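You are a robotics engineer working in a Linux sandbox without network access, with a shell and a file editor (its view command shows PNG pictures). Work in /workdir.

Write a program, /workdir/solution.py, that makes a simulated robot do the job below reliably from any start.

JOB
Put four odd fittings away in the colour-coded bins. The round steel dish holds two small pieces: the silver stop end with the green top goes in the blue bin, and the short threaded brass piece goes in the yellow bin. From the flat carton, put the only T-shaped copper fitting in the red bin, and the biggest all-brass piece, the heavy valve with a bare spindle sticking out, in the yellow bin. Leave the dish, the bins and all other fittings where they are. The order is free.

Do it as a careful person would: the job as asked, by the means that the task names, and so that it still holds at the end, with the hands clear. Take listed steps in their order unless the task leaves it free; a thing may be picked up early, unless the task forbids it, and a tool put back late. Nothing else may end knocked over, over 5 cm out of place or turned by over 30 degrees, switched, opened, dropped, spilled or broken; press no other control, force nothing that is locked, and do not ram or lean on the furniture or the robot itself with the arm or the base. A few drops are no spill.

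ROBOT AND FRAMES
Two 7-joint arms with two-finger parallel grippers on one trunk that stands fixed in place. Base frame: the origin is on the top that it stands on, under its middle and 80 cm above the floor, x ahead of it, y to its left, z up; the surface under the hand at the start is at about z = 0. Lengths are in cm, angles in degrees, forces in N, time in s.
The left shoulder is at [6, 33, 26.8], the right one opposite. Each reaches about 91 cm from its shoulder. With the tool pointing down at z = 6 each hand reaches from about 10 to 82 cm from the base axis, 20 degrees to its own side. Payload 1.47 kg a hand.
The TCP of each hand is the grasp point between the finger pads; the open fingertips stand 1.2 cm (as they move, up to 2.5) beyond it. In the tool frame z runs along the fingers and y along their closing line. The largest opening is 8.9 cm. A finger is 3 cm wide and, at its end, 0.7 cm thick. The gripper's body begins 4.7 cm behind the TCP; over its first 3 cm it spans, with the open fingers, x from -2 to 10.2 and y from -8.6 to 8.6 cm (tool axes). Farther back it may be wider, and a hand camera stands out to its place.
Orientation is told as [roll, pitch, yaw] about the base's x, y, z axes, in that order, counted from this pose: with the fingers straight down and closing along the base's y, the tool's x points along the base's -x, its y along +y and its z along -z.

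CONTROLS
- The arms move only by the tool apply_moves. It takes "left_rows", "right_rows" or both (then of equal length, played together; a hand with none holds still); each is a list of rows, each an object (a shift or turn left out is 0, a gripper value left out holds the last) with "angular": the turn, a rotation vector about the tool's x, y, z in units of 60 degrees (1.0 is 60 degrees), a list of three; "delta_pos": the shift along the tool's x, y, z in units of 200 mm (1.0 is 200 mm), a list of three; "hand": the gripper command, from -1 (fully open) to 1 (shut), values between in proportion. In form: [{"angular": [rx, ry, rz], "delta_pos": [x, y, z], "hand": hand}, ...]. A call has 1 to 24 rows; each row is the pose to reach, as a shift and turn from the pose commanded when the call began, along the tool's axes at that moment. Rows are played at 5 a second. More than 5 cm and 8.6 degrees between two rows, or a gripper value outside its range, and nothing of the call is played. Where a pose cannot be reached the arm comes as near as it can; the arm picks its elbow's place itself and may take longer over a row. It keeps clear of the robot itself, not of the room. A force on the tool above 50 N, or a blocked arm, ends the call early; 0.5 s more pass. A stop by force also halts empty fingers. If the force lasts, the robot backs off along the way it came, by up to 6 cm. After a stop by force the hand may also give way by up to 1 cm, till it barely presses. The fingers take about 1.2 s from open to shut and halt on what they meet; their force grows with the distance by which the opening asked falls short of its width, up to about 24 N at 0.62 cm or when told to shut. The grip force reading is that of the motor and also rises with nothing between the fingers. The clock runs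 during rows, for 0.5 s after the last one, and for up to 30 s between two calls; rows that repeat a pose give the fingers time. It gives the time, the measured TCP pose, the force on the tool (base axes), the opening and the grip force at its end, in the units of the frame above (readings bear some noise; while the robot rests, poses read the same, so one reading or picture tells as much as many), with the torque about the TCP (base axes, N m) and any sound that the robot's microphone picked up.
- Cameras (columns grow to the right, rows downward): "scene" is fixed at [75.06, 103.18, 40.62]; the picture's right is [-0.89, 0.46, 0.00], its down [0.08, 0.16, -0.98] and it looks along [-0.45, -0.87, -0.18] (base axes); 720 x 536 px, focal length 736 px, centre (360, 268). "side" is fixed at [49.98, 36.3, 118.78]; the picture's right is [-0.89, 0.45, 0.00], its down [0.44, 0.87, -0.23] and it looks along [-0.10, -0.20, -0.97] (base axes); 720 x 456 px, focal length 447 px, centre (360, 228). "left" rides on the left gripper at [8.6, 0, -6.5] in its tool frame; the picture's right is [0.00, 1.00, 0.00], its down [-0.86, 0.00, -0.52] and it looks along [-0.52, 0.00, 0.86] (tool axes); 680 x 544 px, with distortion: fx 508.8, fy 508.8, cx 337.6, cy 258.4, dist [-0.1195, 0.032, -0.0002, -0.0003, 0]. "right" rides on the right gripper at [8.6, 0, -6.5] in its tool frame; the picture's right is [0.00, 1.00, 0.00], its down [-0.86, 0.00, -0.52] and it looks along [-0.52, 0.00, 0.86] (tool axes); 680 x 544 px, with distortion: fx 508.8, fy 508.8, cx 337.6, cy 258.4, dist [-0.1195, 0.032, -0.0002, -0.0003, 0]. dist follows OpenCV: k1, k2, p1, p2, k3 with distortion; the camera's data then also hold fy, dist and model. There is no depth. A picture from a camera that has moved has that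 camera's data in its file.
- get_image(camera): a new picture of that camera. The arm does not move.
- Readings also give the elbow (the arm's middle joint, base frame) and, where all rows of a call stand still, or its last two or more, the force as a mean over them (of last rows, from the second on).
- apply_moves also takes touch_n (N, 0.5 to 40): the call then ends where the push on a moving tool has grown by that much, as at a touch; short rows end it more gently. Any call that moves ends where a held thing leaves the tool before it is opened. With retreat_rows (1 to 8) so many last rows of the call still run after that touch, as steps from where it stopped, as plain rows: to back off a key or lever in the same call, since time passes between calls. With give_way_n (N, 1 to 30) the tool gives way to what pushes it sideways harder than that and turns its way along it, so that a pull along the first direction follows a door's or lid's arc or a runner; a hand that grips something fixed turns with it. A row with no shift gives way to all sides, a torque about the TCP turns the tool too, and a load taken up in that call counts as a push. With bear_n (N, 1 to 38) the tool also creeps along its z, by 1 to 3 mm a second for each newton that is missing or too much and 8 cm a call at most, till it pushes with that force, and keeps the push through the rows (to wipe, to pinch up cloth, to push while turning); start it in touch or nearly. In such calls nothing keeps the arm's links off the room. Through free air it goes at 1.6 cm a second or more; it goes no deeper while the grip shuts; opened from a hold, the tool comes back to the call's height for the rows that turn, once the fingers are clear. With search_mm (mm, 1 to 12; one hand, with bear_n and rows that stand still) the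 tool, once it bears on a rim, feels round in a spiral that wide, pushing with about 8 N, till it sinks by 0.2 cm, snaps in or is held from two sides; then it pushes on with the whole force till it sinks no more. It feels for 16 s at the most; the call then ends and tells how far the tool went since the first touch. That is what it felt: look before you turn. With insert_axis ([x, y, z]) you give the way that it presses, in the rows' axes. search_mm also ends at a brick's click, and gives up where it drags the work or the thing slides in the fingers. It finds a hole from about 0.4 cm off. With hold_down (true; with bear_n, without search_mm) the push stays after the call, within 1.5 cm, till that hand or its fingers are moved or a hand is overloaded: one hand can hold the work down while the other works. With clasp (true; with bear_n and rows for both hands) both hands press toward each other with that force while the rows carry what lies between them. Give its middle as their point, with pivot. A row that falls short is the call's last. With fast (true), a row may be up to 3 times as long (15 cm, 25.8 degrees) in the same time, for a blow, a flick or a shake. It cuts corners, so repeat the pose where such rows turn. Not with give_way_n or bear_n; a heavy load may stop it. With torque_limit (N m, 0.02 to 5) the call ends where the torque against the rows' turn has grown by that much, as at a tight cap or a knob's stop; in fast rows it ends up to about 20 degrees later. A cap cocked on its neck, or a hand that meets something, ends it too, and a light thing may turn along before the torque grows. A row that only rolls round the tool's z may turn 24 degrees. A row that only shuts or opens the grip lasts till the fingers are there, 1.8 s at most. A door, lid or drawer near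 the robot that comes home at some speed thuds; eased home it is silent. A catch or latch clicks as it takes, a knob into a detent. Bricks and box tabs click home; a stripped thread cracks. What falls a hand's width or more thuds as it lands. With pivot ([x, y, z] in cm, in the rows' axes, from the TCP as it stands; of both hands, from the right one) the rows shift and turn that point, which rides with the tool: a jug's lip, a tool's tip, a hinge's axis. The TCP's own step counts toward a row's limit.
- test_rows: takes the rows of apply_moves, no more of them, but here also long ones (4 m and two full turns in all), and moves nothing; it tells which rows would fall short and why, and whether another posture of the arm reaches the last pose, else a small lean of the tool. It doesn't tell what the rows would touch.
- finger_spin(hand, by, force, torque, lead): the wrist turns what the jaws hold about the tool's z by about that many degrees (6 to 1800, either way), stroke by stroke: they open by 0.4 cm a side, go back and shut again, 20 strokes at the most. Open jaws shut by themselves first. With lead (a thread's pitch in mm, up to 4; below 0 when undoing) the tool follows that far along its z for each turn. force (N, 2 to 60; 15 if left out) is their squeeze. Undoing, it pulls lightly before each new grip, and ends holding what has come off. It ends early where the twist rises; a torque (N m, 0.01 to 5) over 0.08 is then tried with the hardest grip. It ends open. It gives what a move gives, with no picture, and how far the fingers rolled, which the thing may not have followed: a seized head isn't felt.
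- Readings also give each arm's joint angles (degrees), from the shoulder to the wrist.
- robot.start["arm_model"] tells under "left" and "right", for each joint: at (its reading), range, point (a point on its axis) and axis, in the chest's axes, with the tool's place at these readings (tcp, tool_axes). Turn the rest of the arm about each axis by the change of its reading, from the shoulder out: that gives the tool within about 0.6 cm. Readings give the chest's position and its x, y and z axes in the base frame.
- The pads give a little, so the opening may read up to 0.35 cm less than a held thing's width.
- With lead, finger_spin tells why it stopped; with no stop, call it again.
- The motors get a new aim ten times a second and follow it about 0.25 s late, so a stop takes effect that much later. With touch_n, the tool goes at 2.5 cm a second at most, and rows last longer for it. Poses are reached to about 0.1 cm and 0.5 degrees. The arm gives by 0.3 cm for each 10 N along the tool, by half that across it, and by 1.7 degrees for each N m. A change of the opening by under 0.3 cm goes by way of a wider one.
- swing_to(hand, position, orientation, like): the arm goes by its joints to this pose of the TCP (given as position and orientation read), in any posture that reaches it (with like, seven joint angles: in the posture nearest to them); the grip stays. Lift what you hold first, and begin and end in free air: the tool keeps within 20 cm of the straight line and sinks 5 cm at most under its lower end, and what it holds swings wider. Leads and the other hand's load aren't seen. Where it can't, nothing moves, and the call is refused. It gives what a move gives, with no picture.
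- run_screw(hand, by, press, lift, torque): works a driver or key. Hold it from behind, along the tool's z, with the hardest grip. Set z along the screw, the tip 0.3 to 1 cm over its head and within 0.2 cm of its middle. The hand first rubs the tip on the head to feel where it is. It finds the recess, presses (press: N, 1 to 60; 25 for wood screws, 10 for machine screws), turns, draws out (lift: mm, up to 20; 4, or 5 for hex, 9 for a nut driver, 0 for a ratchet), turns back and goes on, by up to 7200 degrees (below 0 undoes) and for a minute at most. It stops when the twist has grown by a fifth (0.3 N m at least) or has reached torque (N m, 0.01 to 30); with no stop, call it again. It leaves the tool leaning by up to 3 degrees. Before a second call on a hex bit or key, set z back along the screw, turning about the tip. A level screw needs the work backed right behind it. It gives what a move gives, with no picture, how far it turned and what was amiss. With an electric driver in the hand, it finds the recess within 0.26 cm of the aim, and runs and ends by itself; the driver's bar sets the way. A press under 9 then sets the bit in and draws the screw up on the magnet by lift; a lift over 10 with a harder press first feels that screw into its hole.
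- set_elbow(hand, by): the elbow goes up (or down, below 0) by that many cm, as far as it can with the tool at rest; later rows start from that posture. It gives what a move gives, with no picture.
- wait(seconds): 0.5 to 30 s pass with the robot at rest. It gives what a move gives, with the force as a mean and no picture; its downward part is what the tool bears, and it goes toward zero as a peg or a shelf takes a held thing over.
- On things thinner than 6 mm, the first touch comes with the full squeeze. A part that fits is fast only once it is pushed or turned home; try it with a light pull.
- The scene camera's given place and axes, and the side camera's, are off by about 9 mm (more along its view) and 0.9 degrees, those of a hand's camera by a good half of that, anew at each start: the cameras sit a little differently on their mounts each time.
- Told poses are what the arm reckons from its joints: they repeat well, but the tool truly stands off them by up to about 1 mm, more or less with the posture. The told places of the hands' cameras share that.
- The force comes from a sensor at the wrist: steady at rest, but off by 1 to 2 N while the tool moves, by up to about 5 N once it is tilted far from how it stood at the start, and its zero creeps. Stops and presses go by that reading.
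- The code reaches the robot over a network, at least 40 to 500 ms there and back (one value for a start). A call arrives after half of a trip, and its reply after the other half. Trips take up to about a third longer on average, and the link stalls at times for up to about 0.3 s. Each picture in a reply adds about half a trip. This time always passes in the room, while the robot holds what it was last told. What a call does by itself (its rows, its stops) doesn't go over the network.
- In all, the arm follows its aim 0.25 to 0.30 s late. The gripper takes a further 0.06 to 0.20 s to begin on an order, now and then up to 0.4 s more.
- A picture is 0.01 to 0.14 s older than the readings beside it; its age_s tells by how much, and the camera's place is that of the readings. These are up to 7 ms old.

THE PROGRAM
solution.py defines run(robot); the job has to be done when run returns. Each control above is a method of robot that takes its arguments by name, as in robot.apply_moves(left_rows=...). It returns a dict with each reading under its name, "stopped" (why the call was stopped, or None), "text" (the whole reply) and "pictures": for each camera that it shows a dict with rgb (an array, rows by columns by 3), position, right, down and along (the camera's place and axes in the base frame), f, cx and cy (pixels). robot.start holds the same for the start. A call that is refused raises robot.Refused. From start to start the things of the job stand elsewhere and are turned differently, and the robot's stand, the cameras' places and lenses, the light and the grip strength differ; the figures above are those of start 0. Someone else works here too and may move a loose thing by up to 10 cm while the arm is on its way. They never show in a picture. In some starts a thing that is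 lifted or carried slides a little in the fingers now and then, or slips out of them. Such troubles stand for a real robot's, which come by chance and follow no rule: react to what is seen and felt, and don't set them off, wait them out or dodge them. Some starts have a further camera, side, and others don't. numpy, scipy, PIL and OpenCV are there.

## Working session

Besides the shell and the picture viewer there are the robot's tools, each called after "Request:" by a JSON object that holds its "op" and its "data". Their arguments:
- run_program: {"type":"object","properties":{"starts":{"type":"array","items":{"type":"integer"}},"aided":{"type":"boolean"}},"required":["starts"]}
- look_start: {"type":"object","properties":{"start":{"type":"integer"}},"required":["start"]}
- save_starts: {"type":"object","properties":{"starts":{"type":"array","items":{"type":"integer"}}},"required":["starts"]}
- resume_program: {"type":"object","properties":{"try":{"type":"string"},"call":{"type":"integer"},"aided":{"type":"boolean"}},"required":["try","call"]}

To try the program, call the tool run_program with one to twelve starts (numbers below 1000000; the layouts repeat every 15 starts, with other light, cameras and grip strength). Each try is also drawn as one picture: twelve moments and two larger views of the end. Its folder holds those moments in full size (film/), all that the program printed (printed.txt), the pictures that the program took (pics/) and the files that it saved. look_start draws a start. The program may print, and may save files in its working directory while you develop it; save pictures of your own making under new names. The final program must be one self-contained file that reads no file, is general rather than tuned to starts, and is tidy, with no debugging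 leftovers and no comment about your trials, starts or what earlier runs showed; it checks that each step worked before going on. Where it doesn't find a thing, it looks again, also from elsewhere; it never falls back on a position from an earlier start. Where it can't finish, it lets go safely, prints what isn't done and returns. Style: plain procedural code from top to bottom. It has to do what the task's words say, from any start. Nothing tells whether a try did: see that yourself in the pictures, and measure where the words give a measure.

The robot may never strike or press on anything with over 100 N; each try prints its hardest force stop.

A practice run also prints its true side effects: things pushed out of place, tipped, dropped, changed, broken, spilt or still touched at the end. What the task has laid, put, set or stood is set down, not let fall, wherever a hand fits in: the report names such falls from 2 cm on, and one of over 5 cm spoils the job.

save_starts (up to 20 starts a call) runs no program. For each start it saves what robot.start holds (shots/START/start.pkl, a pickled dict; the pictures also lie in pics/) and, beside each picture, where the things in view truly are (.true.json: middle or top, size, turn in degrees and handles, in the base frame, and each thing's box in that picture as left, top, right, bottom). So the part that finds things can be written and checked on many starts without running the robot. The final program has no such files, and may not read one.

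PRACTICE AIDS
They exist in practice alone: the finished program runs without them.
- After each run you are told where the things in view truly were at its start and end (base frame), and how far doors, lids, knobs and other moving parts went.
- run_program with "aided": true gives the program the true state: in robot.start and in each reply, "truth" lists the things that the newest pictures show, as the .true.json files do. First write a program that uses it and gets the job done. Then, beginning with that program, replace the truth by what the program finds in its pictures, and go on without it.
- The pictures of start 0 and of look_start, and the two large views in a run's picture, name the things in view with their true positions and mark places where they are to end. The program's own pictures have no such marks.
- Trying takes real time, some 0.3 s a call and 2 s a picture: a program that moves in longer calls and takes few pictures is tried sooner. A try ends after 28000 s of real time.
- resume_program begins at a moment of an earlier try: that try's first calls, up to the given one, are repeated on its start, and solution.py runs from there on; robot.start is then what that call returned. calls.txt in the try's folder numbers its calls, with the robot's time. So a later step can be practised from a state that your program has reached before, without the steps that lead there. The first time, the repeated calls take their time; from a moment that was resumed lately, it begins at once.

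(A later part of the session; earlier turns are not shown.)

View /workdir/dev/v.png

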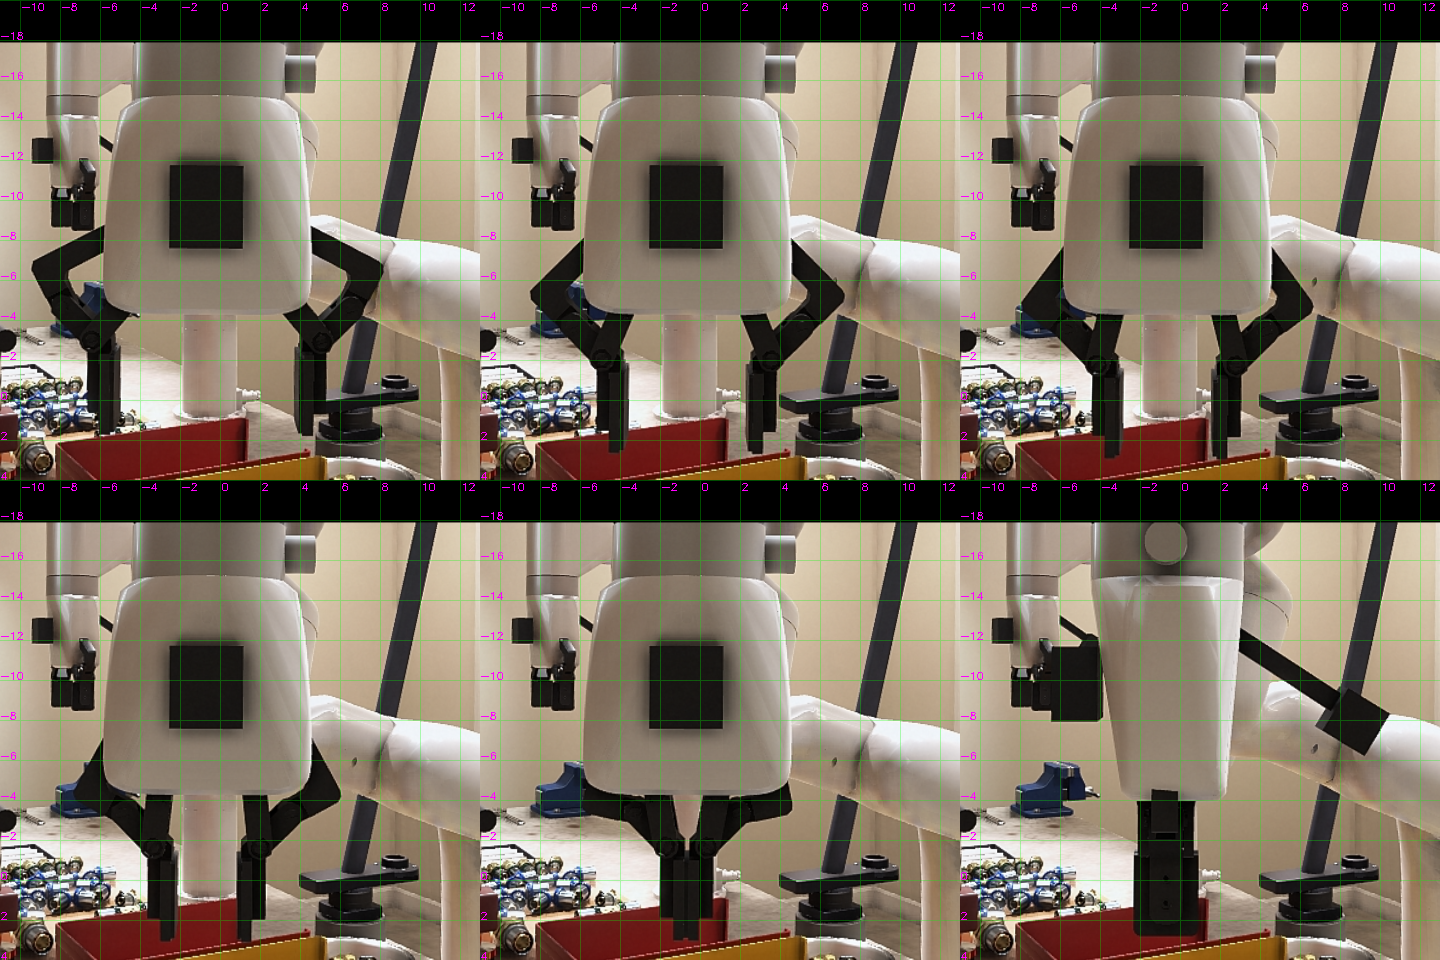

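View /workdir/dev/v2.png

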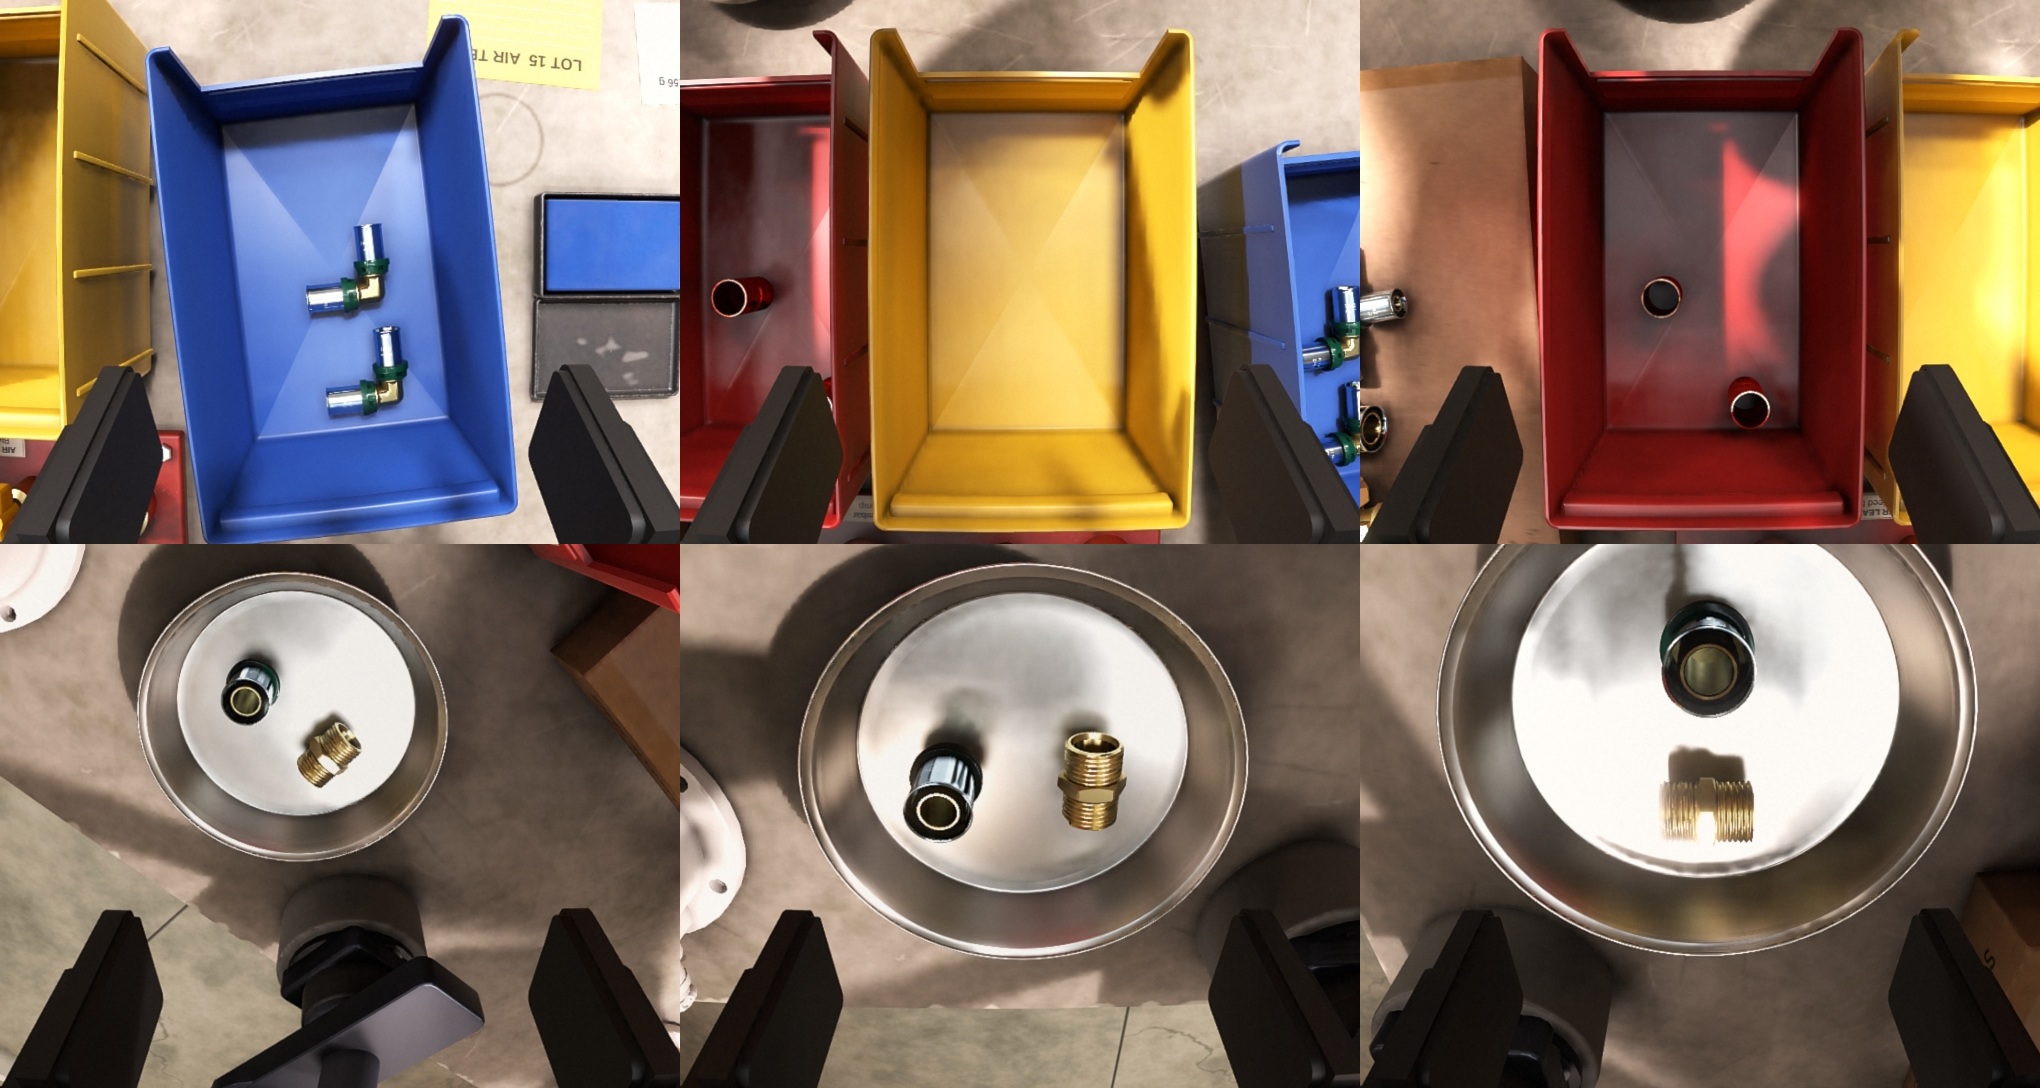

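```bash
cd /workdir; cat > dev/motion.py <<'EOF'
import pickle, time
import cv2
import numpy as np
from scipy.spatial import cKDTree
from scipy.spatial.transform import Rotation

DOWN = np.diag([-1.0, 1.0, -1.0])
FULL_OPENING = 8.9
BIN_LENGTH, BIN_WIDTH, BIN_RIM, BIN_LIP, BIN_FLOOR = 23.5, 14.5, 12.5, 6.6, 0.4
state = {}

def turn(yaw):
    return Rotation.from_euler('z', yaw, degrees=True).as_matrix()

def tool_axes(pose):
    return Rotation.from_euler('yz', [pose[4], pose[3]], degrees=True).as_matrix() @ DOWN

def shoulder(hand):
    return np.array(state['robot'].start['arm_model'][hand]['point'][0][:2])

def bearing(hand, place):
    d = np.asarray(place[:2]) - shoulder(hand)
    return np.degrees(np.arctan2(d[1], d[0]))

def hand_pose(hand):
    r = state['reading']
    place = r[hand + '_position']
    _, tilt, yaw = r[hand + '_orientation']
    wrist = r[hand + '_joint angles'][6] * (1 if hand == 'left' else -1)
    yaw += 360 * round((bearing(hand, place) + wrist - 180 - yaw) / 360)
    return np.array([*place, yaw, tilt])

def make_pose(hand, place, yaw, tilt):
    yaw += 360 * round((bearing(hand, place) - 180 - yaw) / 360)
    return np.array([*place, yaw, tilt], float)

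def at_height(pose, z):
    return np.array([pose[0], pose[1], z, pose[3], pose[4]])

def rows_for(hand, poses):
    r = state['reading']
    axes = Rotation.from_euler('xyz', r[hand + '_orientation'], degrees=True).as_matrix() @ DOWN
    return [{'delta_pos': (axes.T @ (p[:3] - r[hand + '_position']) / 20).tolist(),
             'angular': (Rotation.from_matrix(axes.T @ tool_axes(p)).as_rotvec(degrees=True) / 60).tolist()} for p in poses]

def measure(path, step, angle):
    d = np.diff(path, axis=0)
    lengths = np.maximum(np.linalg.norm(d[:, :3], axis=1) / step, np.linalg.norm(d[:, 3:], axis=1) / angle)
    return np.concatenate([[0], np.cumsum(lengths + 1e-6)])

def along(path, marks, where):
    return np.stack([np.interp(where, marks, path[:, k]) for k in range(5)], 1)

def play(hand, rows, **options):
    r = state['reading'] = state['robot'].apply_moves(**{hand + '_rows': rows}, **options)
    log(hand, len(rows), options)
    return r

def move(hand, poses, step=4.0, **options):
    path = np.array([hand_pose(hand), *poses])
    marks = measure(path, step, 7.5)
    legs = int(marks[-1] // 21.5) + 1
    for leg in range(legs):
        n = int(np.ceil(marks[-1] / legs)) + 2
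        speeds = np.minimum(np.minimum(np.arange(1, n + 1), np.arange(n, 0, -1)), 3) if n > 4 else np.ones(n)
        where = (leg + np.cumsum(speeds) / speeds.sum()) * marks[-1] / legs
        goals = along(path, marks, where)
        r = play(hand, rows_for(hand, goals), **options)
        if r['stopped'] or np.linalg.norm(hand_pose(hand)[:3] - goals[-1][:3]) > 1.0:
            return False
    return True

def reachable(hand, poses):
    path = np.array([hand_pose(hand), *poses])
    marks = measure(path, 30, 40)
    where = np.unique(np.concatenate([marks[1:], np.arange(1, marks[-1])]))[-24:]
    text = state['robot'].test_rows(**{hand + '_rows': rows_for(hand, along(path, marks, where))})['text']
    if 'every row is in reach' not in text: print('   unreachable', np.round(poses[-1], 1), text[:200])
    return 'every row is in reach' in text

def route(hand, goal, height):
    start = hand_pose(hand)
    a, b = at_height(start, max(height, start[2]) if start[2] < height + 3 else height), at_height(goal, max(height, goal[2]))
    a = at_height(start, max(height, start[2]))
    line = a + np.linspace(0, 1, 9)[:, None] * (b - a)
    offsets = line[:, :2] - shoulder(hand)
    radii = np.linalg.norm(offsets, axis=1)
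    if radii[1:-1].min() < min(radii[0], radii[-1], 27):
        angles = np.radians(np.linspace(bearing(hand, a), bearing(hand, b), 9))
        radii = np.linspace(radii[0], radii[-1], 9)
        radii += np.maximum(0, 26 - radii) * np.sin(np.linspace(0, np.pi, 9))
        line[:, :2] = shoulder(hand) + radii[:, None] * np.stack([np.cos(angles), np.sin(angles)], 1)
    return [*line, goal]

def set_opening(hand, width):
    r = play(hand, [{'hand': float(np.clip(1 - 2 * width / FULL_OPENING, -1, 1))}] * 2)
    return r[hand + '_gripper_width']

def fingertip(width):
    return np.sqrt(5.5 ** 2 - (width / 2 - 0.9) ** 2) - 3.0

def outline(corners, spacing=0.6):
    corners = np.array(corners, float)
    return np.concatenate([np.linspace(a, b, int(np.linalg.norm(b - a) / spacing) + 2) for a, b in zip(corners, corners[1:])])

def hand_points(width):
    tip, inner, knuckle = fingertip(width), width / 2, 5.3 + 0.43 * width
    quarter = [outline([(0, inner, tip), (1.5, inner, tip), (1.5, inner + 0.8, tip), (0, inner + 0.8, tip)]),
               outline([(0, inner + 1.4, tip - 1), (1.5, inner + 1.4, tip - 1), (1.5, inner + 1.4, tip - 4.3), (0.8, inner + 2.2, tip - 4.3), (0.8, knuckle, tip - 6.6), (0.8, knuckle, tip - 8.2), (0.8, 5.2, -9)]),
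               outline([(0, 5.2, -4.7), (2.4, 5.0, -4.7), (2.8, 4.2, -4.7), (2.8, 0, -4.7), (3.8, 0, -15), (4.2, 0, -22)]),
               outline([(2.6, 4.8, -4.7), (3.2, 4.4, -15)])]
    half = np.concatenate(quarter + [q * [-1, 1, 1] for q in quarter] + [
        outline([(-3.0, 1.7, -8.3), (-5.8, 1.7, -8.3), (-5.8, 0, -8.3), (-5.8, 1.7, -8.3), (-5.8, 1.7, -12.8)]),
        outline([(3.6, 0.5, -11.8), (7.5, 1.4, -8.1), (10.0, 1.4, -6.6), (10.0, 0, -6.6), (10.0, 1.4, -6.6), (11.3, 1.4, -8.8)])])
    return np.concatenate([half, half * [1, -1, 1]])

def cylinder_points(parts):
    points = []
    for a, b, radius in parts:
        a, b = np.array(a, float), np.array(b, float)
        u, v = np.linalg.svd((b - a)[None])[2][1:]
        angles = np.linspace(0, 2 * np.pi, 12, endpoint=False)[:, None]
        ring = radius * (np.cos(angles) * u + np.sin(angles) * v)
        points += [c + ring for c in outline([a, b], 1.0)]
    return np.concatenate(points)

def bin_obstacles(box):
    l, w = BIN_LENGTH / 2 - 0.3, BIN_WIDTH / 2 - 0.3
    walls = outline([(-l, w - 1.2), (-l, w), (l - 1.0, w), (l - 1.0, -w), (-l, -w), (-l, 1.2 - w)], 0.2)
    lip = outline([(-l + 0.5, w), (-l + 0.5, -w)], 0.2)
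    axes = turn(box[2])[:2, :2]
    return [(cKDTree(box[:2] + walls @ axes.T), BIN_RIM), (cKDTree(box[:2] + lip @ axes.T), BIN_LIP)]

def clearance(points, places, obstacles):
    """points: offsets from TCP; places: (n,3) with one height."""
    room = np.full(len(places), 3.0)
    for tree, top in obstacles:
        above = points[:, 2] + places[0, 2] - top
        low = above < 1.5
        if low.any():
            gaps = tree.query(places[:, None, :2] + points[low, :2], distance_upper_bound=3.0)[0]
            room = np.minimum(room, np.maximum(gaps, 2 * above[low]).min(1))
    return room

TEE = [((0, -4.45, 0), (0, 4.45, 0), 1.85), ((0, 0, 0), (4.65, 0, 0), 1.85)]
VALVE = [((0, 1.7, 0), (0, 3.2, -0.3), 2.1), ((0, -1.8, 0.2), (0, -3.4, 0.35), 2.7), ((0, -1.8, 0), (0, 1.8, 0), 1.7), ((0, 0, 0), (4.0, 0, -1.0), 1.55), ((4, 0, -1), (6.1, 0, -1.5), 0.7)]
NIPPLE = [((0, -1.5, 0), (0, 1.5, 0), 1.1)]
STOP = [((0, 0, -1.65), (0, 0, 1.65), 1.3)]

last = {}
def log(hand, n, options):
    r = state['reading']
    print(f"  t={r['t']} {hand} n={n} {options or ''} pos={r[hand+'_position']} ori={r[hand+'_orientation']} w={r[hand+'_gripper_width']} gf={r[hand+'_gripper_force']} F={r[hand+'_wrist_force']} M={r[hand+'_moment']} J={np.round(r[hand+'_joint angles']).astype(int).tolist()}", r['stopped'] or '', *[f'{k}: {v}' for k, v in r.items() if 'sound' in k or 'reach' in k or 'hear' in k])
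    watch(r)

def watch(r):
    for t in r.get('truth', []):
        if 'size' not in t: continue
        key = t['name']
        if key == 'parts bin':
            key = 'red' if t['centre'][1] < 26 else 'yellow' if t['centre'][1] < 43 else 'blue'
        elif key not in ('copper tee', 'gate valve', 'brass nipple', 'press stop end', 'steel parts dish'): continue
        now = (t['centre'], t['yaw'], t['tilt'])
        if key in last and (np.linalg.norm(np.subtract(now[0], last[key][0])) > 0.15 or abs(now[1] - last[key][1]) > 2): print('      truth', key, now)
        last[key] = now
EOF
cat dev/motion.py > solution.py; cat >> solution.py <<'EOF'

def snap(cam):
    r = state['robot'].get_image(camera=cam); watch(r); return r

def true_piece(name):
    c, yaw, tilt = last[name]
    c = np.array(c)
    d = turn(yaw)[:, 0]
    if name == 'copper tee': return c - 1.4 * d, yaw, TEE, [((0, -2.9, 0), 0, 3.6), ((0, 2.9, 0), 0, 3.6)], 1.85
    if name == 'gate valve': return c - 1.62 * d + [0, 0, 0.4], yaw, VALVE, [((0, -0.1, 0.3), 90, 6.6)], 2.4
    if name == 'brass nipple': return c, yaw, NIPPLE, [((0, 0, 0), 90, 3.0), ((0, 0, 0), 0, 2.4)], 1.1
    return c, yaw, STOP, [((0, 0, 0.3), a, 2.6) for a in (90, 60, 120, 30, 150, 0)], 1.65

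def do(name, hand, colour):
    print('=====', name)
    for attempt in range(3):
        centre, yaw, parts, grasps, rest = true_piece(name)
        floor = centre[2] - rest
        chosen = None
        for tilt in (20, 10, 0):
            for point, direction, width in grasps:
                for flip in (-90, 90):
                    g = centre + turn(yaw) @ point
                    pose = make_pose(hand, g, yaw + direction + flip, tilt)
                    R = tool_axes(pose)
                    pose[:3] = g - R[:, 2] * (fingertip(width) - 0.9)
                    lowest = (pose[:3] + hand_points(width) @ R.T)[:, 2].min()
                    pose[2] += max(0, floor + 0.3 - lowest)
                    held = (centre + cylinder_points(parts) @ turn(yaw).T - pose[:3]) @ R
                    if held[:, 0].max() > 5 and name == 'copper tee': continue
                    if name == 'gate valve' and flip == -90: continue
                    if reachable(hand, route(hand, at_height(pose, 22), 22) + [pose]):
                        chosen = pose; break
                if chosen is not None: break
            if chosen is not None: break
        if chosen is None: print('no grasp'); return
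        print('grasp', np.round(pose, 1), width)
        set_opening(hand, width + (0.8 if name == 'gate valve' else 1.6))
        move(hand, route(hand, at_height(pose, 22), 22))
        snap(hand)
        move(hand, [at_height(pose, pose[2] + 6)])
        snap(hand)
        if np.linalg.norm(true_piece(name)[0] - centre) > 0.3:
            print('MOVED'); move(hand, [at_height(pose, 22)]); continue
        move(hand, [pose], step=1.0, touch_n=5)
        w = set_opening(hand, 0)
        if w < width - 1:
            print('MISSED'); set_opening(hand, width + 1.5); move(hand, [at_height(pose, 22)]); snap(hand); continue
        move(hand, [at_height(pose, pose[2] + 5)], step=1.2)
        move(hand, [at_height(pose, 20)], step=3)
        snap(hand)
        if state['reading'][hand + '_gripper_width'] < 1:
            print('LOST'); snap('side'); continue
        for again in range(3):
            c, byaw, _ = last[colour]
            box = np.array([c[0], c[1], byaw + 90])
            obstacles = bin_obstacles(box)
            inside = {'red': [(1.5, -2.5, 1.3), (9, 3.7, 1.3)], 'blue': [(0.2, 0.8, 3.8), (6.8, 1.4, 3.8)], 'yellow': state.get('in yellow', [])}[colour]
            pts = [box[:2] + turn(box[2])[:2, :2] @ (a + r * np.cos(t), b + r * np.sin(t)) for a, b, rr in inside for r in np.arange(0, rr, 0.3) for t in np.arange(0, 6.3, 0.2)]
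            if pts: obstacles.append((cKDTree(pts), 4.5))
            options = []
            grid = np.array([(a, b, 0) for a in np.arange(-9, 9.1, 1.0) for b in np.arange(-5, 5.1, 0.25)])
            for dy in (-90, 90):
                for tilt in (16, 20, 24):
                    p = make_pose(hand, [*box[:2], 0], box[2] + dy, tilt)
                    R = tool_axes(p)
                    body = np.concatenate([hand_points(width + 1.0), held]) @ R.T
                    places = grid @ turn(box[2]).T + [*box[:2], BIN_FLOOR - (held @ R.T)[:, 2].min()]
                    room = clearance(body, places, obstacles)
                    k = np.argmax(room - 0.002 * np.abs(grid[:, 0]))
                    options.append((room[k] - 0.5 * (R[1, 0] < 0), room[k], make_pose(hand, places[k], p[3], tilt), grid[k]))
            options.sort(key=lambda o: -o[0])
            for _, room, put, g in options:
                if reachable(hand, route(hand, at_height(put, 20), 20) + [put]): break
            print('put', np.round(put, 1), room, g)
            move(hand, route(hand, at_height(put, 20), 20), step=3)
            snap(hand)
            if np.linalg.norm(np.subtract(last[colour][0], c)) < 0.3: break
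            print('BIN MOVED')
        if state['reading'][hand + '_gripper_width'] < 1:
            print('LOST'); snap('side'); return
        move(hand, [at_height(put, put[2] + 1.5)], step=2, touch_n=5)
        move(hand, [at_height(put, put[2] - 1)], step=0.3, touch_n=3)
        set_opening(hand, state['reading'][hand + '_gripper_width'] + 1.2)
        move(hand, [at_height(hand_pose(hand), 22)], step=2)
        snap(hand)
        if colour == 'yellow': state['in yellow'] = [(g[0], g[1], 4 if name == 'gate valve' else 2)]
        return

def run(robot):
    state['robot'] = robot; state['reading'] = robot.start; watch(robot.start)
    do('copper tee', 'right', 'red')
    move('right', route('right', make_pose('right', [35, -30, 35], -60, 0), 30))
    do('gate valve', 'left', 'yellow')
    do('brass nipple', 'left', 'yellow')
    do('press stop end', 'left', 'blue')
EOF
```

```text
(no output)
```

Request:
{"op": "run_program", "data": {"starts": [0], "aided": true}}

```text
start 0: the program ran to its end; ended at 161 s after 79 calls; force stops 0; side effects: none; picture: runs/004_start0/film.png
truly, at the start (base frame, cm): press stop end middle [9.5, 16.8, 3.1], turned -90.0 degrees; parts bin middle [39.3, 54.6, 6.3], turned -84.0 degrees; brass nipple middle [9.5, 11.5, 2.5], turned -90.0 degrees; parts bin middle [35.0, 34.5, 6.3], turned -90.0 degrees; copper tee middle [59.6, -14.6, 6.3], turned 84.0 degrees; parts bin middle [35.0, 18.0, 6.3], turned -90.0 degrees; gate valve middle [51.1, -3.0, 6.5], turned 96.0 degrees; pump plunger middle [55.5, 40.0, 15.7], slid to -0.0 (shut 0.0, open 4.0); test clamp middle [56.0, 23.0, 22.5], slid to 0.01 (shut 0.0, open 4.3); small green press elbow middle [39.1, 55.4, 1.6], turned -84.0 degrees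; gauge needle middle [60.7, 31.7, 11.4], turned to -0.0 degrees (shut 0.0, open 275.0); green-collared reducing tee middle [37.2, -3.4, 5.7], turned 99.0 degrees; bleed tap middle [55.0, 33.0, 5.0], turned to 0.0 degrees (shut 0.0, open 90.0); green-collared press tee middle [29.8, -9.0, 5.7], turned 94.0 degrees; large press adaptor middle [44.5, -4.8, 6.3], turned 4.0 degrees; small green press elbow middle [46.0, 56.7, 1.6], turned -84.0 degrees
truly, at the end (base frame, cm): press stop end middle [30.4, 58.6, 2.1], turned -84.0 degrees; parts bin middle [38.8, 54.6, 6.3], turned -83.0 degrees; brass nipple middle [34.6, 40.1, 1.5], turned -75.0 degrees; parts bin middle [35.0, 34.5, 6.3], turned -90.0 degrees; copper tee middle [32.4, 19.0, 2.2], turned -1.0 degrees; parts bin middle [35.0, 18.0, 6.3], turned -90.0 degrees; gate valve middle [35.3, 34.0, 2.4], turned 93.0 degrees; small green press elbow middle [38.6, 55.4, 1.6], turned -83.0 degrees; small green press elbow middle [45.5, 56.7, 1.6], turned -83.0 degrees; index card middle [22.0, 67.5, 0.0], turned -94.0 degrees; ink pad middle [41.0, 74.0, 0.8], turned -90.0 degrees; press tee middle [37.5, -31.2, 5.9], turned 106.0 degrees; narrow-branch press tee middle [38.5, -25.0, 5.7], turned 80.0 degrees; press tee middle [28.5, -30.9, 5.9], turned 89.0 degrees; press elbow middle [30.2, -24.2, 5.9], turned -40.0 degrees; press elbow middle [34.6, -20.2, 5.9], turned 136.0 degrees
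truly, parts that move: pump plunger slides from 0 (shut) to 40 (open) mm: -0 at the start, -0 to -0 on the way, -0 at the end; test clamp slides from 0 (shut) to 43 (open) mm: 0.1 at the start, 0.1 to 0.1 on the way, 0.1 at the end; gauge needle turns from 0 (shut) to 275 (open) degrees: -0 at the start, -0 to -0 on the way, -0 at the end; bleed tap turns from 0 (shut) to 90 (open) degrees: 0 at the start, 0 to 0 on the way, 0 at the end; side nut turns from 0 (shut) to 360 (open) degrees: 0 at the start, 0 to 0 on the way, -0 at the end; valve spindle turns from 0 (shut) to 1440 (open) degrees: 0 at the start, 0 to 0 on the way, 0 at the end; union nut turns from 0 (shut) to 360 (open) degrees: -2.5 at the start, -15.5 to -2.5 on the way, -13.1 at the end
  t=132.6 left n=8 {'touch_n': 5} pos=[9.47, 16.27, 4.9] ori=[-0.2, 20.0, -90.2] w=4.16 gf=0.0 F=[-0.4, -0.2, -0.8] M=[0.05, -0.04, 0.0] J=[-95, 22, 175, 171, -6, 51, 176] 
  t=134.3 left n=2  pos=[9.47, 16.26, 4.9] ori=[-0.2, 20.0, -90.2] w=2.59 gf=24.0 F=[-0.3, 0.0, -0.3] M=[0.04, -0.03, 0.0] J=[-95, 22, 175, 171, -6, 51, 176] 
  t=136.6 left n=7  pos=[9.5, 16.27, 9.99] ori=[-0.2, 19.9, -90.2] w=2.59 gf=23.8 F=[-0.6, -0.2, -0.9] M=[0.06, -0.06, -0.01] J=[-94, 33, 175, 168, -6, 66, 176] 
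      truth press stop end ([9.5, 16.8, 8.2], -90.0, 0)
  t=138.5 left n=6  pos=[9.69, 16.32, 11.6] ori=[-0.3, 19.9, -90.2] w=2.59 gf=23.6 F=[-0.5, 0.1, -0.8] M=[0.02, -0.05, 0.0] J=[-93, 36, 174, 166, -6, 70, 176]  left hand out of reach, approached as far as the arm can: row 2 (row 2: joint 3, 7 at its end (1 is at the shoulder); short by 0.9 cm and 1.0 degrees)
      truth press stop end ([9.6, 16.8, 9.8], -90.0, 0)
put [ 31.   57.5   3.9 -84.   24. ] 0.25022179118173804 [-8.    3.75  0.  ]
  t=144.6 left n=14  pos=[30.32, 24.54, 20.01] ori=[0.1, 21.9, -87.2] w=2.59 gf=24.1 F=[-0.5, 0.0, -0.9] M=[0.04, -0.04, -0.01] J=[-112, 36, 151, 149, -31, 83, 148] 
      truth press stop end ([30.3, 25.1, 18.2], -87.0, 2)
  t=148.1 left n=14  pos=[31.12, 57.43, 20.03] ori=[0.4, 24.0, -83.8] w=2.59 gf=24.1 F=[-0.3, -0.3, -0.5] M=[0.06, -0.01, 0.01] J=[-145, 58, 126, 149, -67, 85, 110] 
      truth press stop end ([31.0, 58.1, 18.2], -83.0, 1)
  t=155.0 left n=10 {'touch_n': 5} pos=[30.85, 57.48, 5.35] ori=[-0.4, 23.9, -84.2] w=2.21 gf=23.9 F=[-0.5, 0.1, -0.8] M=[0.03, -0.04, -0.01] J=[-134, 50, 96, 156, -90, 68, 124] 
      truth press stop end ([30.8, 58.3, 3.2], -82.0, 7)
  t=156.6 left n=11 {'touch_n': 3} pos=[30.88, 57.5, 5.01] ori=[-0.1, 23.9, -84.3] w=2.21 gf=23.5 F=[-0.3, 0.3, -0.3] M=[0.01, -0.01, -0.01] J=[-134, 50, 95, 156, -91, 68, 124] stopped in row 4 (left hand): the force on the tool changed by as much as was asked; the commanded pose now lies on the row's line, as far along as the tool got
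      truth press stop end ([30.8, 58.3, 2.8], -82.0, 7)
  t=158.1 left n=2  pos=[30.92, 57.49, 5.04] ori=[-0.2, 23.9, -84.3] w=3.36 gf=0.0 F=[1.7, 0.1, 0.7] M=[0.01, 0.04, 0.02] J=[-134, 50, 95, 156, -91, 68, 124] 
      truth press stop end ([30.4, 58.6, 2.1], -84.0, 0)
      truth blue ([38.8, 54.6, 6.3], -83.0, 0)
  t=161.0 left n=11  pos=[30.78, 57.41, 22.01] ori=[0.2, 23.9, -84.4] w=3.39 gf=0.0 F=[-0.6, 0.1, -0.5] M=[0.03, -0.05, -0.02] J=[-146, 58, 130, 148, -65, 87, 107]
```

```bash
cd /workdir; sed -e 's/the force on the tool changed by as much as was asked; the commanded pose now lies on the row.s line, as far along as the tool got/TOUCH/' -e 's/ M=\[[^]]*\]//' runs/004_start0/printed.txt | cut -c1-230 | head -100
```

```text
===== copper tee
   unreachable [  61.8  -16.2    7.7 -186.    20. ] right hand would fall short: row 13, 14, 15, 16 (row 13: joint 7 at its end (1 is at the shoulder); short by 1.8 cm and 121.0 degrees; another posture of the arm reaches the last
grasp [ 57.1 -15.7   7.7  -6.   20. ] 3.6
  t=2.0 right n=2  pos=[31.89, 3.27, 43.57] ori=[0.0, 0.0, 0.0] w=5.18 gf=0.1 F=[-0.1, -0.1, 0.1] J=[48, -3, 6, 86, 0, 97, -126] 
  t=5.2 right n=12  pos=[57.05, -15.78, 21.93] ori=[0.0, 20.0, -6.0] w=5.18 gf=0.0 F=[-0.4, 0.2, -0.3] J=[22, 31, -10, 75, 11, 94, -162] 
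  t=7.1 right n=5  pos=[57.09, -15.75, 13.77] ori=[-0.1, 20.0, -6.0] w=5.18 gf=0.0 F=[-0.1, 0.0, 0.2] J=[24, 34, -11, 84, 13, 82, -164] 
  t=10.4 right n=9 {'touch_n': 5} pos=[57.1, -15.65, 9.67] ori=[0.2, 19.9, -5.8] w=5.18 gf=0.0 F=[0.0, 0.0, 0.1] J=[23, 36, -9, 87, 13, 76, -165] stopped in row 7 (right hand): TOUCH
      truth copper tee ([59.8, -14.6, 6.3], 83.0, 90)
  t=12.1 right n=2  pos=[57.1, -15.69, 9.66] ori=[0.2, 19.9, -5.8] w=3.46 gf=23.6 F=[-0.8, -0.3, 0.9] J=[23, 36, -9, 87, 13, 76, -165] 
  t=13.8 right n=5  pos=[57.1, -15.81, 12.79] ori=[-0.2, 20.0, -6.5] w=3.46 gf=24.1 F=[0.0, 0.1, -1.3] J=[22, 34, -9, 84, 12, 81, -164] 
      truth copper tee ([59.7, -14.8, 9.4], 83.0, 90)
  t=15.5 right n=5  pos=[57.11, -15.75, 19.89] ori=[0.0, 20.1, -5.8] w=3.46 gf=23.9 F=[0.1, 0.1, -1.3] J=[21, 31, -8, 77, 11, 91, -162] 
      truth copper tee ([59.7, -14.7, 16.6], 83.0, 90)
put [ 31.   21.8   3.8 -90.   16. ] 0.8669404553451469 [-4.    3.75  0.  ]
  t=23.1 right n=18  pos=[30.99, 21.79, 20.1] ori=[0.0, 16.3, -90.0] w=3.46 gf=23.4 F=[-0.2, 0.1, -1.1] J=[65, 17, -2, 105, 11, 44, -34] 
      truth copper tee ([32.3, 19.1, 16.9], -1.0, 86)
  t=30.0 right n=10 {'touch_n': 5} pos=[31.08, 21.67, 5.56] ori=[0.2, 16.0, -90.0] w=3.46 gf=24.0 F=[0.4, 0.1, 2.0] J=[64, 30, 0, 111, 16, 25, -39] 
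      truth copper tee ([32.4, 19.0, 2.3], -1.0, 90)
  t=31.2 right n=12 {'touch_n': 3} pos=[31.05, 21.64, 5.56] ori=[0.1, 15.8, -89.9] w=3.46 gf=23.6 F=[-0.2, -0.4, 1.3] J=[64, 30, 0, 111, 16, 25, -39] stopped in row 3 (right hand): TOUCH
  t=32.7 right n=2  pos=[30.97, 21.68, 5.55] ori=[0.1, 15.8, -90.0] w=4.67 gf=0.0 F=[-0.2, 0.0, 0.1] J=[64, 30, 0, 111, 16, 25, -39] 
  t=35.6 right n=11  pos=[31.1, 21.65, 22.04] ori=[-0.4, 16.0, -90.1] w=4.67 gf=0.1 F=[-0.4, 0.0, -0.1] J=[64, 16, 0, 103, 10, 48, -33] 
  t=40.0 right n=17  pos=[35.06, -30.01, 35.14] ori=[0.1, -0.2, -60.2] w=4.67 gf=0.0 F=[-0.1, 0.0, 0.1] J=[47, -42, -26, 128, -18, 91, -93] 
===== gate valve
grasp [ 51.4  -5.    8.2 -84.   20. ] 6.6
  t=41.8 left n=2  pos=[32.66, 41.81, 35.9] ori=[0.0, -0.1, 0.1] w=7.39 gf=0.1 F=[0.0, -0.2, -0.3] J=[-51, -42, 21, 128, 14, 92, 145] 
  t=45.8 left n=16  pos=[51.42, -4.97, 21.97] ori=[-0.1, 20.0, -84.1] w=7.39 gf=0.0 F=[-0.1, 0.0, -0.3] J=[19, 52, 55, 56, -48, 107, 157] 
  t=47.6 left n=4  pos=[51.42, -4.96, 14.22] ori=[0.2, 20.0, -84.0] w=7.39 gf=0.2 F=[0.3, 0.0, -0.3] J=[15, 54, 54, 67, -49, 97, 161] 
  t=51.2 left n=9 {'touch_n': 5} pos=[51.39, -4.92, 8.11] ori=[0.2, 20.0, -84.0] w=7.39 gf=0.2 F=[0.0, 0.3, -0.4] J=[15, 58, 51, 72, -50, 90, 163] 
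  t=57.1 left n=2  pos=[51.37, -4.92, 8.23] ori=[0.1, 19.9, -84.0] w=6.56 gf=24.1 F=[-0.9, -1.0, -0.1] J=[14, 57, 52, 72, -50, 90, 163] 
      truth gate valve ([51.4, -3.0, 6.5], 93.0, 95)
  t=59.2 left n=7  pos=[51.41, -4.95, 13.11] ori=[-0.3, 20.0, -84.1] w=6.56 gf=23.7 F=[-0.3, -0.1, -4.4] J=[15, 55, 54, 68, -49, 96, 161] 
      truth gate valve ([51.4, -3.1, 11.4], 93.0, 95)
  t=60.9 left n=5  pos=[51.45, -4.93, 19.94] ori=[0.0, 20.0, -83.9] w=6.56 gf=23.6 F=[-0.2, 0.1, -4.7] J=[18, 51, 53, 60, -46, 103, 158] 
      truth gate valve ([51.4, -3.1, 18.2], 93.0, 95)
put [ 35.   33.5   4.5 -90.   16. ] 0.24018025411938357 [ 0. -1.  0.]
  t=67.4 left n=16  pos=[34.9, 33.43, 20.0] ori=[0.3, 16.2, -89.7] w=6.56 gf=24.1 F=[-0.1, -0.4, -4.6] J=[-105, 57, 130, 148, -51, 92, 142] 
      truth gate valve ([35.1, 35.2, 18.1], 87.0, 96)
  t=74.1 left n=10 {'touch_n': 5} pos=[34.96, 33.5, 5.96] ori=[-0.2, 16.2, -90.3] w=6.56 gf=23.8 F=[-0.3, -0.1, -4.4] J=[-97, 48, 103, 157, -70, 70, 150] 
      truth gate valve ([35.2, 35.3, 4.1], 87.0, 95)
  t=75.8 left n=11 {'touch_n': 3} pos=[35.02, 33.42, 5.65] ori=[0.0, 14.9, -90.1] w=6.56 gf=23.8 F=[-1.2, -0.9, 0.2] J=[-98, 48, 102, 158, -71, 69, 150] stopped in row 5 (left hand): TOUCH
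      truth gate valve ([35.3, 35.2, 3.7], 87.0, 96)
  t=77.3 left n=2  pos=[35.11, 33.48, 5.76] ori=[0.2, 15.7, -90.2] w=7.74 gf=0.1 F=[-1.9, 0.0, 3.2] J=[-98, 48, 102, 157, -71, 69, 150] 
      truth gate valve ([35.3, 34.6, 2.4], 92.0, 95)
  t=80.2 left n=11  pos=[35.07, 33.41, 21.87] ori=[0.1, 16.0, -90.1] w=7.74 gf=0.1 F=[-0.1, 0.1, -0.2] J=[-105, 56, 132, 145, -49, 94, 140] 
===== brass nipple
grasp [  9.5  11.    4.5 -90.   20. ] 3.0
  t=82.4 left n=2  pos=[35.07, 33.43, 21.84] ori=[-0.2, 15.6, -90.2] w=4.54 gf=0.1 F=[-0.2, 0.0, -0.3] J=[-105, 56, 132, 145, -48, 94, 140] 
  t=85.6 left n=12  pos=[9.73, 10.89, 21.9] ori=[-0.4, 20.4, -90.3] w=4.54 gf=0.0 F=[-0.3, -0.1, -0.4] J=[-92, 31, 175, 145, -4, 86, 175] 
  t=86.8 left n=5  pos=[9.75, 10.9, 21.29] ori=[-0.4, 20.4, -90.4] w=4.54 gf=0.0 F=[-0.2, 0.1, -0.3] J=[-92, 31, 175, 146, -4, 85, 175]  left hand out of reach, approached as far as the arm can: row 1 (row 1: joint 3, 7 at its end
  t=95.4 left n=19 {'touch_n': 5} pos=[9.52, 10.89, 4.51] ori=[-0.1, 19.8, -90.3] w=4.54 gf=0.0 F=[-0.2, -0.1, -0.3] J=[-90, 10, 173, 161, -5, 49, 176] 
  t=96.9 left n=2  pos=[9.54, 10.87, 4.51] ori=[-0.5, 20.0, -90.4] w=3.01 gf=23.4 F=[-0.2, 0.0, -0.3] J=[-90, 10, 172, 161, -5, 49, 176] 
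  t=99.2 left n=7  pos=[9.73, 11.04, 6.5] ori=[-0.5, 20.0, -90.4] w=3.01 gf=23.9 F=[-0.5, 0.0, -0.6] J=[-93, 14, 175, 160, -4, 54, 175]  left hand out of reach, approached as far as the arm can: row 4 (row 4: joint 3, 7 at its end
      truth brass nipple ([9.7, 11.6, 4.4], -90.0, 90)
  t=101.4 left n=7  pos=[9.62, 10.99, 20.08] ori=[-0.2, 19.8, -90.4] w=3.01 gf=24.2 F=[-0.1, 0.1, -0.6] J=[-91, 31, 175, 148, -4, 83, 176] 
      truth brass nipple ([9.6, 11.6, 18.0], -90.0, 90)
put [ 35.   38.8   3.6 -90.   16. ] 0.6055744190795284 [0.   4.25 0.  ]
  t=108.2 left n=17  pos=[34.78, 38.86, 19.98] ori=[0.3, 16.0, -89.8] w=3.01 gf=23.7 F=[-0.3, 0.2, -0.9] J=[-124, 52, 134, 150, -49, 84, 127] 
      truth brass nipple ([34.8, 39.3, 17.9], -90.0, 90)
  t=115.1 left n=10 {'touch_n': 5} pos=[34.95, 38.78, 5.17] ori=[0.3, 16.2, -89.8] w=3.01 gf=23.9 F=[-0.8, 1.8, 0.7] J=[-114, 34, 106, 160, -68, 55, 138] 
      truth brass nipple ([34.9, 39.2, 3.0], -90.0, 90)
  t=116.9 left n=11 {'touch_n': 3} pos=[35.03, 38.8, 4.54] ori=[0.1, 15.8, -89.8] w=3.01 gf=24.4 F=[-0.6, 1.6, 2.2] J=[-112, 32, 103, 160, -68, 52, 138] stopped in row 5 (left hand): TOUCH
      truth brass nipple ([35.0, 39.2, 2.4], -90.0, 90)
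      truth gate valve ([35.5, 34.4, 2.5], 94.0, 90)
  t=118.4 left n=2  pos=[34.99, 38.67, 4.48] ori=[-0.3, 16.1, -89.9] w=4.16 gf=0.1 F=[-0.4, 0.0, -0.4] J=[-111, 32, 103, 159, -67, 53, 138] 
      truth brass nipple ([34.6, 40.1, 1.5], -75.0, 90)
      truth gate valve ([35.3, 34.0, 2.4], 93.0, 95)
  t=121.3 left n=11  pos=[35.0, 38.72, 21.97] ori=[0.1, 15.9, -89.9] w=4.16 gf=0.1 F=[-0.8, 0.0, -0.5] J=[-123, 52, 136, 147, -47, 87, 126] 
===== press stop end
grasp [  9.5  16.3   4.9 -90.   20. ] 2.6
  t=122.9 left n=2  pos=[35.01, 38.73, 21.94] ori=[0.1, 15.9, -89.8] w=4.16 gf=0.1 F=[-0.6, 0.0, -0.5] J=[-123, 52, 136, 147, -47, 87, 126] 
  t=126.3 left n=13  pos=[9.48, 16.31, 22.09] ori=[-0.2, 20.0, -90.4] w=4.16 gf=0.0 F=[-0.4, -0.2, -0.7] J=[-92, 44, 175, 153, -5, 92, 176] 
  t=129.1 left n=5  pos=[9.54, 16.29, 10.86] ori=[-0.1, 20.0, -89.8] w=4.16 gf=0.1 F=[-0.7, -0.1, -0.6] J=[-94, 35, 175, 167, -6, 68, 176] 
  t=132.6 left n=8 {'touch_n': 5} pos=[9.47, 16.27, 4.9] ori=[-0.2, 20.0, -90.2] w=4.16 gf=0.0 F=[-0.4, -0.2, -0.8] J=[-95, 22, 175, 171, -6, 51, 176] 
  t=134.3 left n=2  pos=[9.47, 16.26, 4.9] ori=[-0.2, 20.0, -90.2] w=2.59 gf=24.0 F=[-0.3, 0.0, -0.3] J=[-95, 22, 175, 171, -6, 51, 176] 
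  t=136.6 left n=7  pos=[9.5, 16.27, 9.99] ori=[-0.2, 19.9, -90.2] w=2.59 gf=23.8 F=[-0.6, -0.2, -0.9] J=[-94, 33, 175, 168, -6, 66, 176] 
      truth press stop end ([9.5, 16.8, 8.2], -90.0, 0)
  t=138.5 left n=6  pos=[9.69, 16.32, 11.6] ori=[-0.3, 19.9, -90.2] w=2.59 gf=23.6 F=[-0.5, 0.1, -0.8] J=[-93, 36, 174, 166, -6, 70, 176]  left hand out of reach, approached as far as the arm can: row 2 (row 2: joint 3, 7 at its e
      truth press stop end ([9.6, 16.8, 9.8], -90.0, 0)
put [ 31.   57.5   3.9 -84.   24. ] 0.25022179118173804 [-8.    3.75  0.  ]
  t=144.6 left n=14  pos=[30.32, 24.54, 20.01] ori=[0.1, 21.9, -87.2] w=2.59 gf=24.1 F=[-0.5, 0.0, -0.9] J=[-112, 36, 151, 149, -31, 83, 148] 
      truth press stop end ([30.3, 25.1, 18.2], -87.0, 2)
  t=148.1 left n=14  pos=[31.12, 57.43, 20.03] ori=[0.4, 24.0, -83.8] w=2.59 gf=24.1 F=[-0.3, -0.3, -0.5] J=[-145, 58, 126, 149, -67, 85, 110] 
      truth press stop end ([31.0, 58.1, 18.2], -83.0, 1)
  t=155.0 left n=10 {'touch_n': 5} pos=[30.85, 57.48, 5.35] ori=[-0.4, 23.9, -84.2] w=2.21 gf=23.9 F=[-0.5, 0.1, -0.8] J=[-134, 50, 96, 156, -90, 68, 124] 
      truth press stop end ([30.8, 58.3, 3.2], -82.0, 7)
  t=156.6 left n=11 {'touch_n': 3} pos=[30.88, 57.5, 5.01] ori=[-0.1, 23.9, -84.3] w=2.21 gf=23.5 F=[-0.3, 0.3, -0.3] J=[-134, 50, 95, 156, -91, 68, 124] stopped in row 4 (left hand): TOUCH
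      truth press stop end ([30.8, 58.3, 2.8], -82.0, 7)
  t=158.1 left n=2  pos=[30.92, 57.49, 5.04] ori=[-0.2, 23.9, -84.3] w=3.36 gf=0.0 F=[1.7, 0.1, 0.7] J=[-134, 50, 95, 156, -91, 68, 124] 
      truth press stop end ([30.4, 58.6, 2.1], -84.0, 0)
      truth blue ([38.8, 54.6, 6.3], -83.0, 0)
  t=161.0 left n=11  pos=[30.78, 57.41, 22.01] ori=[0.2, 23.9, -84.4] w=3.39 gf=0.0 F=[-0.6, 0.1, -0.5] J=[-146, 58, 130, 148, -65, 87, 107] 
```

```bash
cd /workdir; cat dev/motion.py > solution.py; cat >> solution.py <<'EOF'
def log(hand, n, options): pass
def probe(x, y, yaw, tilt, z0, z1, what):
    p = make_pose('left', [x, y, z0], yaw, tilt)
    move('left', route('left', at_height(p, 19), 19) + [p])
    ok = move('left', [at_height(p, z1)], step=0.3, touch_n=1.5)
    r = state['reading']
    b = [t['centre'] for t in r['truth'] if t['name'] == 'parts bin' and 30 < t['centre'][1] < 40]
    print(what, 'free' if ok else 'TOUCH', r['left_position'], r['left_wrist_force'], b)
    move('left', [at_height(p, 19)])
def run(robot):
    state['robot'] = robot; state['reading'] = robot.start
    move('right', route('right', make_pose('right', [35, -30, 35], -60, 0), 30))
    set_opening('left', 3.0)
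    for x in (4.5, 6, 7, 8, 9, 10, 10.8):
        probe(35, 41.6 - x, -90, 0, 9, 2.0, f'cam x={x}')
    probe(35, 41.6 - 10, -90, 0, 9, 2.0, 'again')
    for x in (2.2, 3.0, 3.6, 4.5, 5.5, 6.2):
        probe(35, 41.6 - x, -270, 0, 9, 2.0, f'box x={-x}')
    for y in (4, 5, 6, 6.6, 7.2):
        probe(35, 41.6 - y, -180, 0, 13, 6.0, f'knuckle y={y}')
    set_opening('left', 0)
    for x in (22.0, 23, 24, 25, 26):
        probe(x, 34.5, -90, 0, 12, 7.5, f'lip {x}')
    for x in (46, 45, 44.5):
        probe(x, 34.5, -90, 0, 17, 11, f'back {x}')
    probe(35, 36.8, -90, 22, 7, 2.0, 'floor')
EOF
```

```text
(no output)
```

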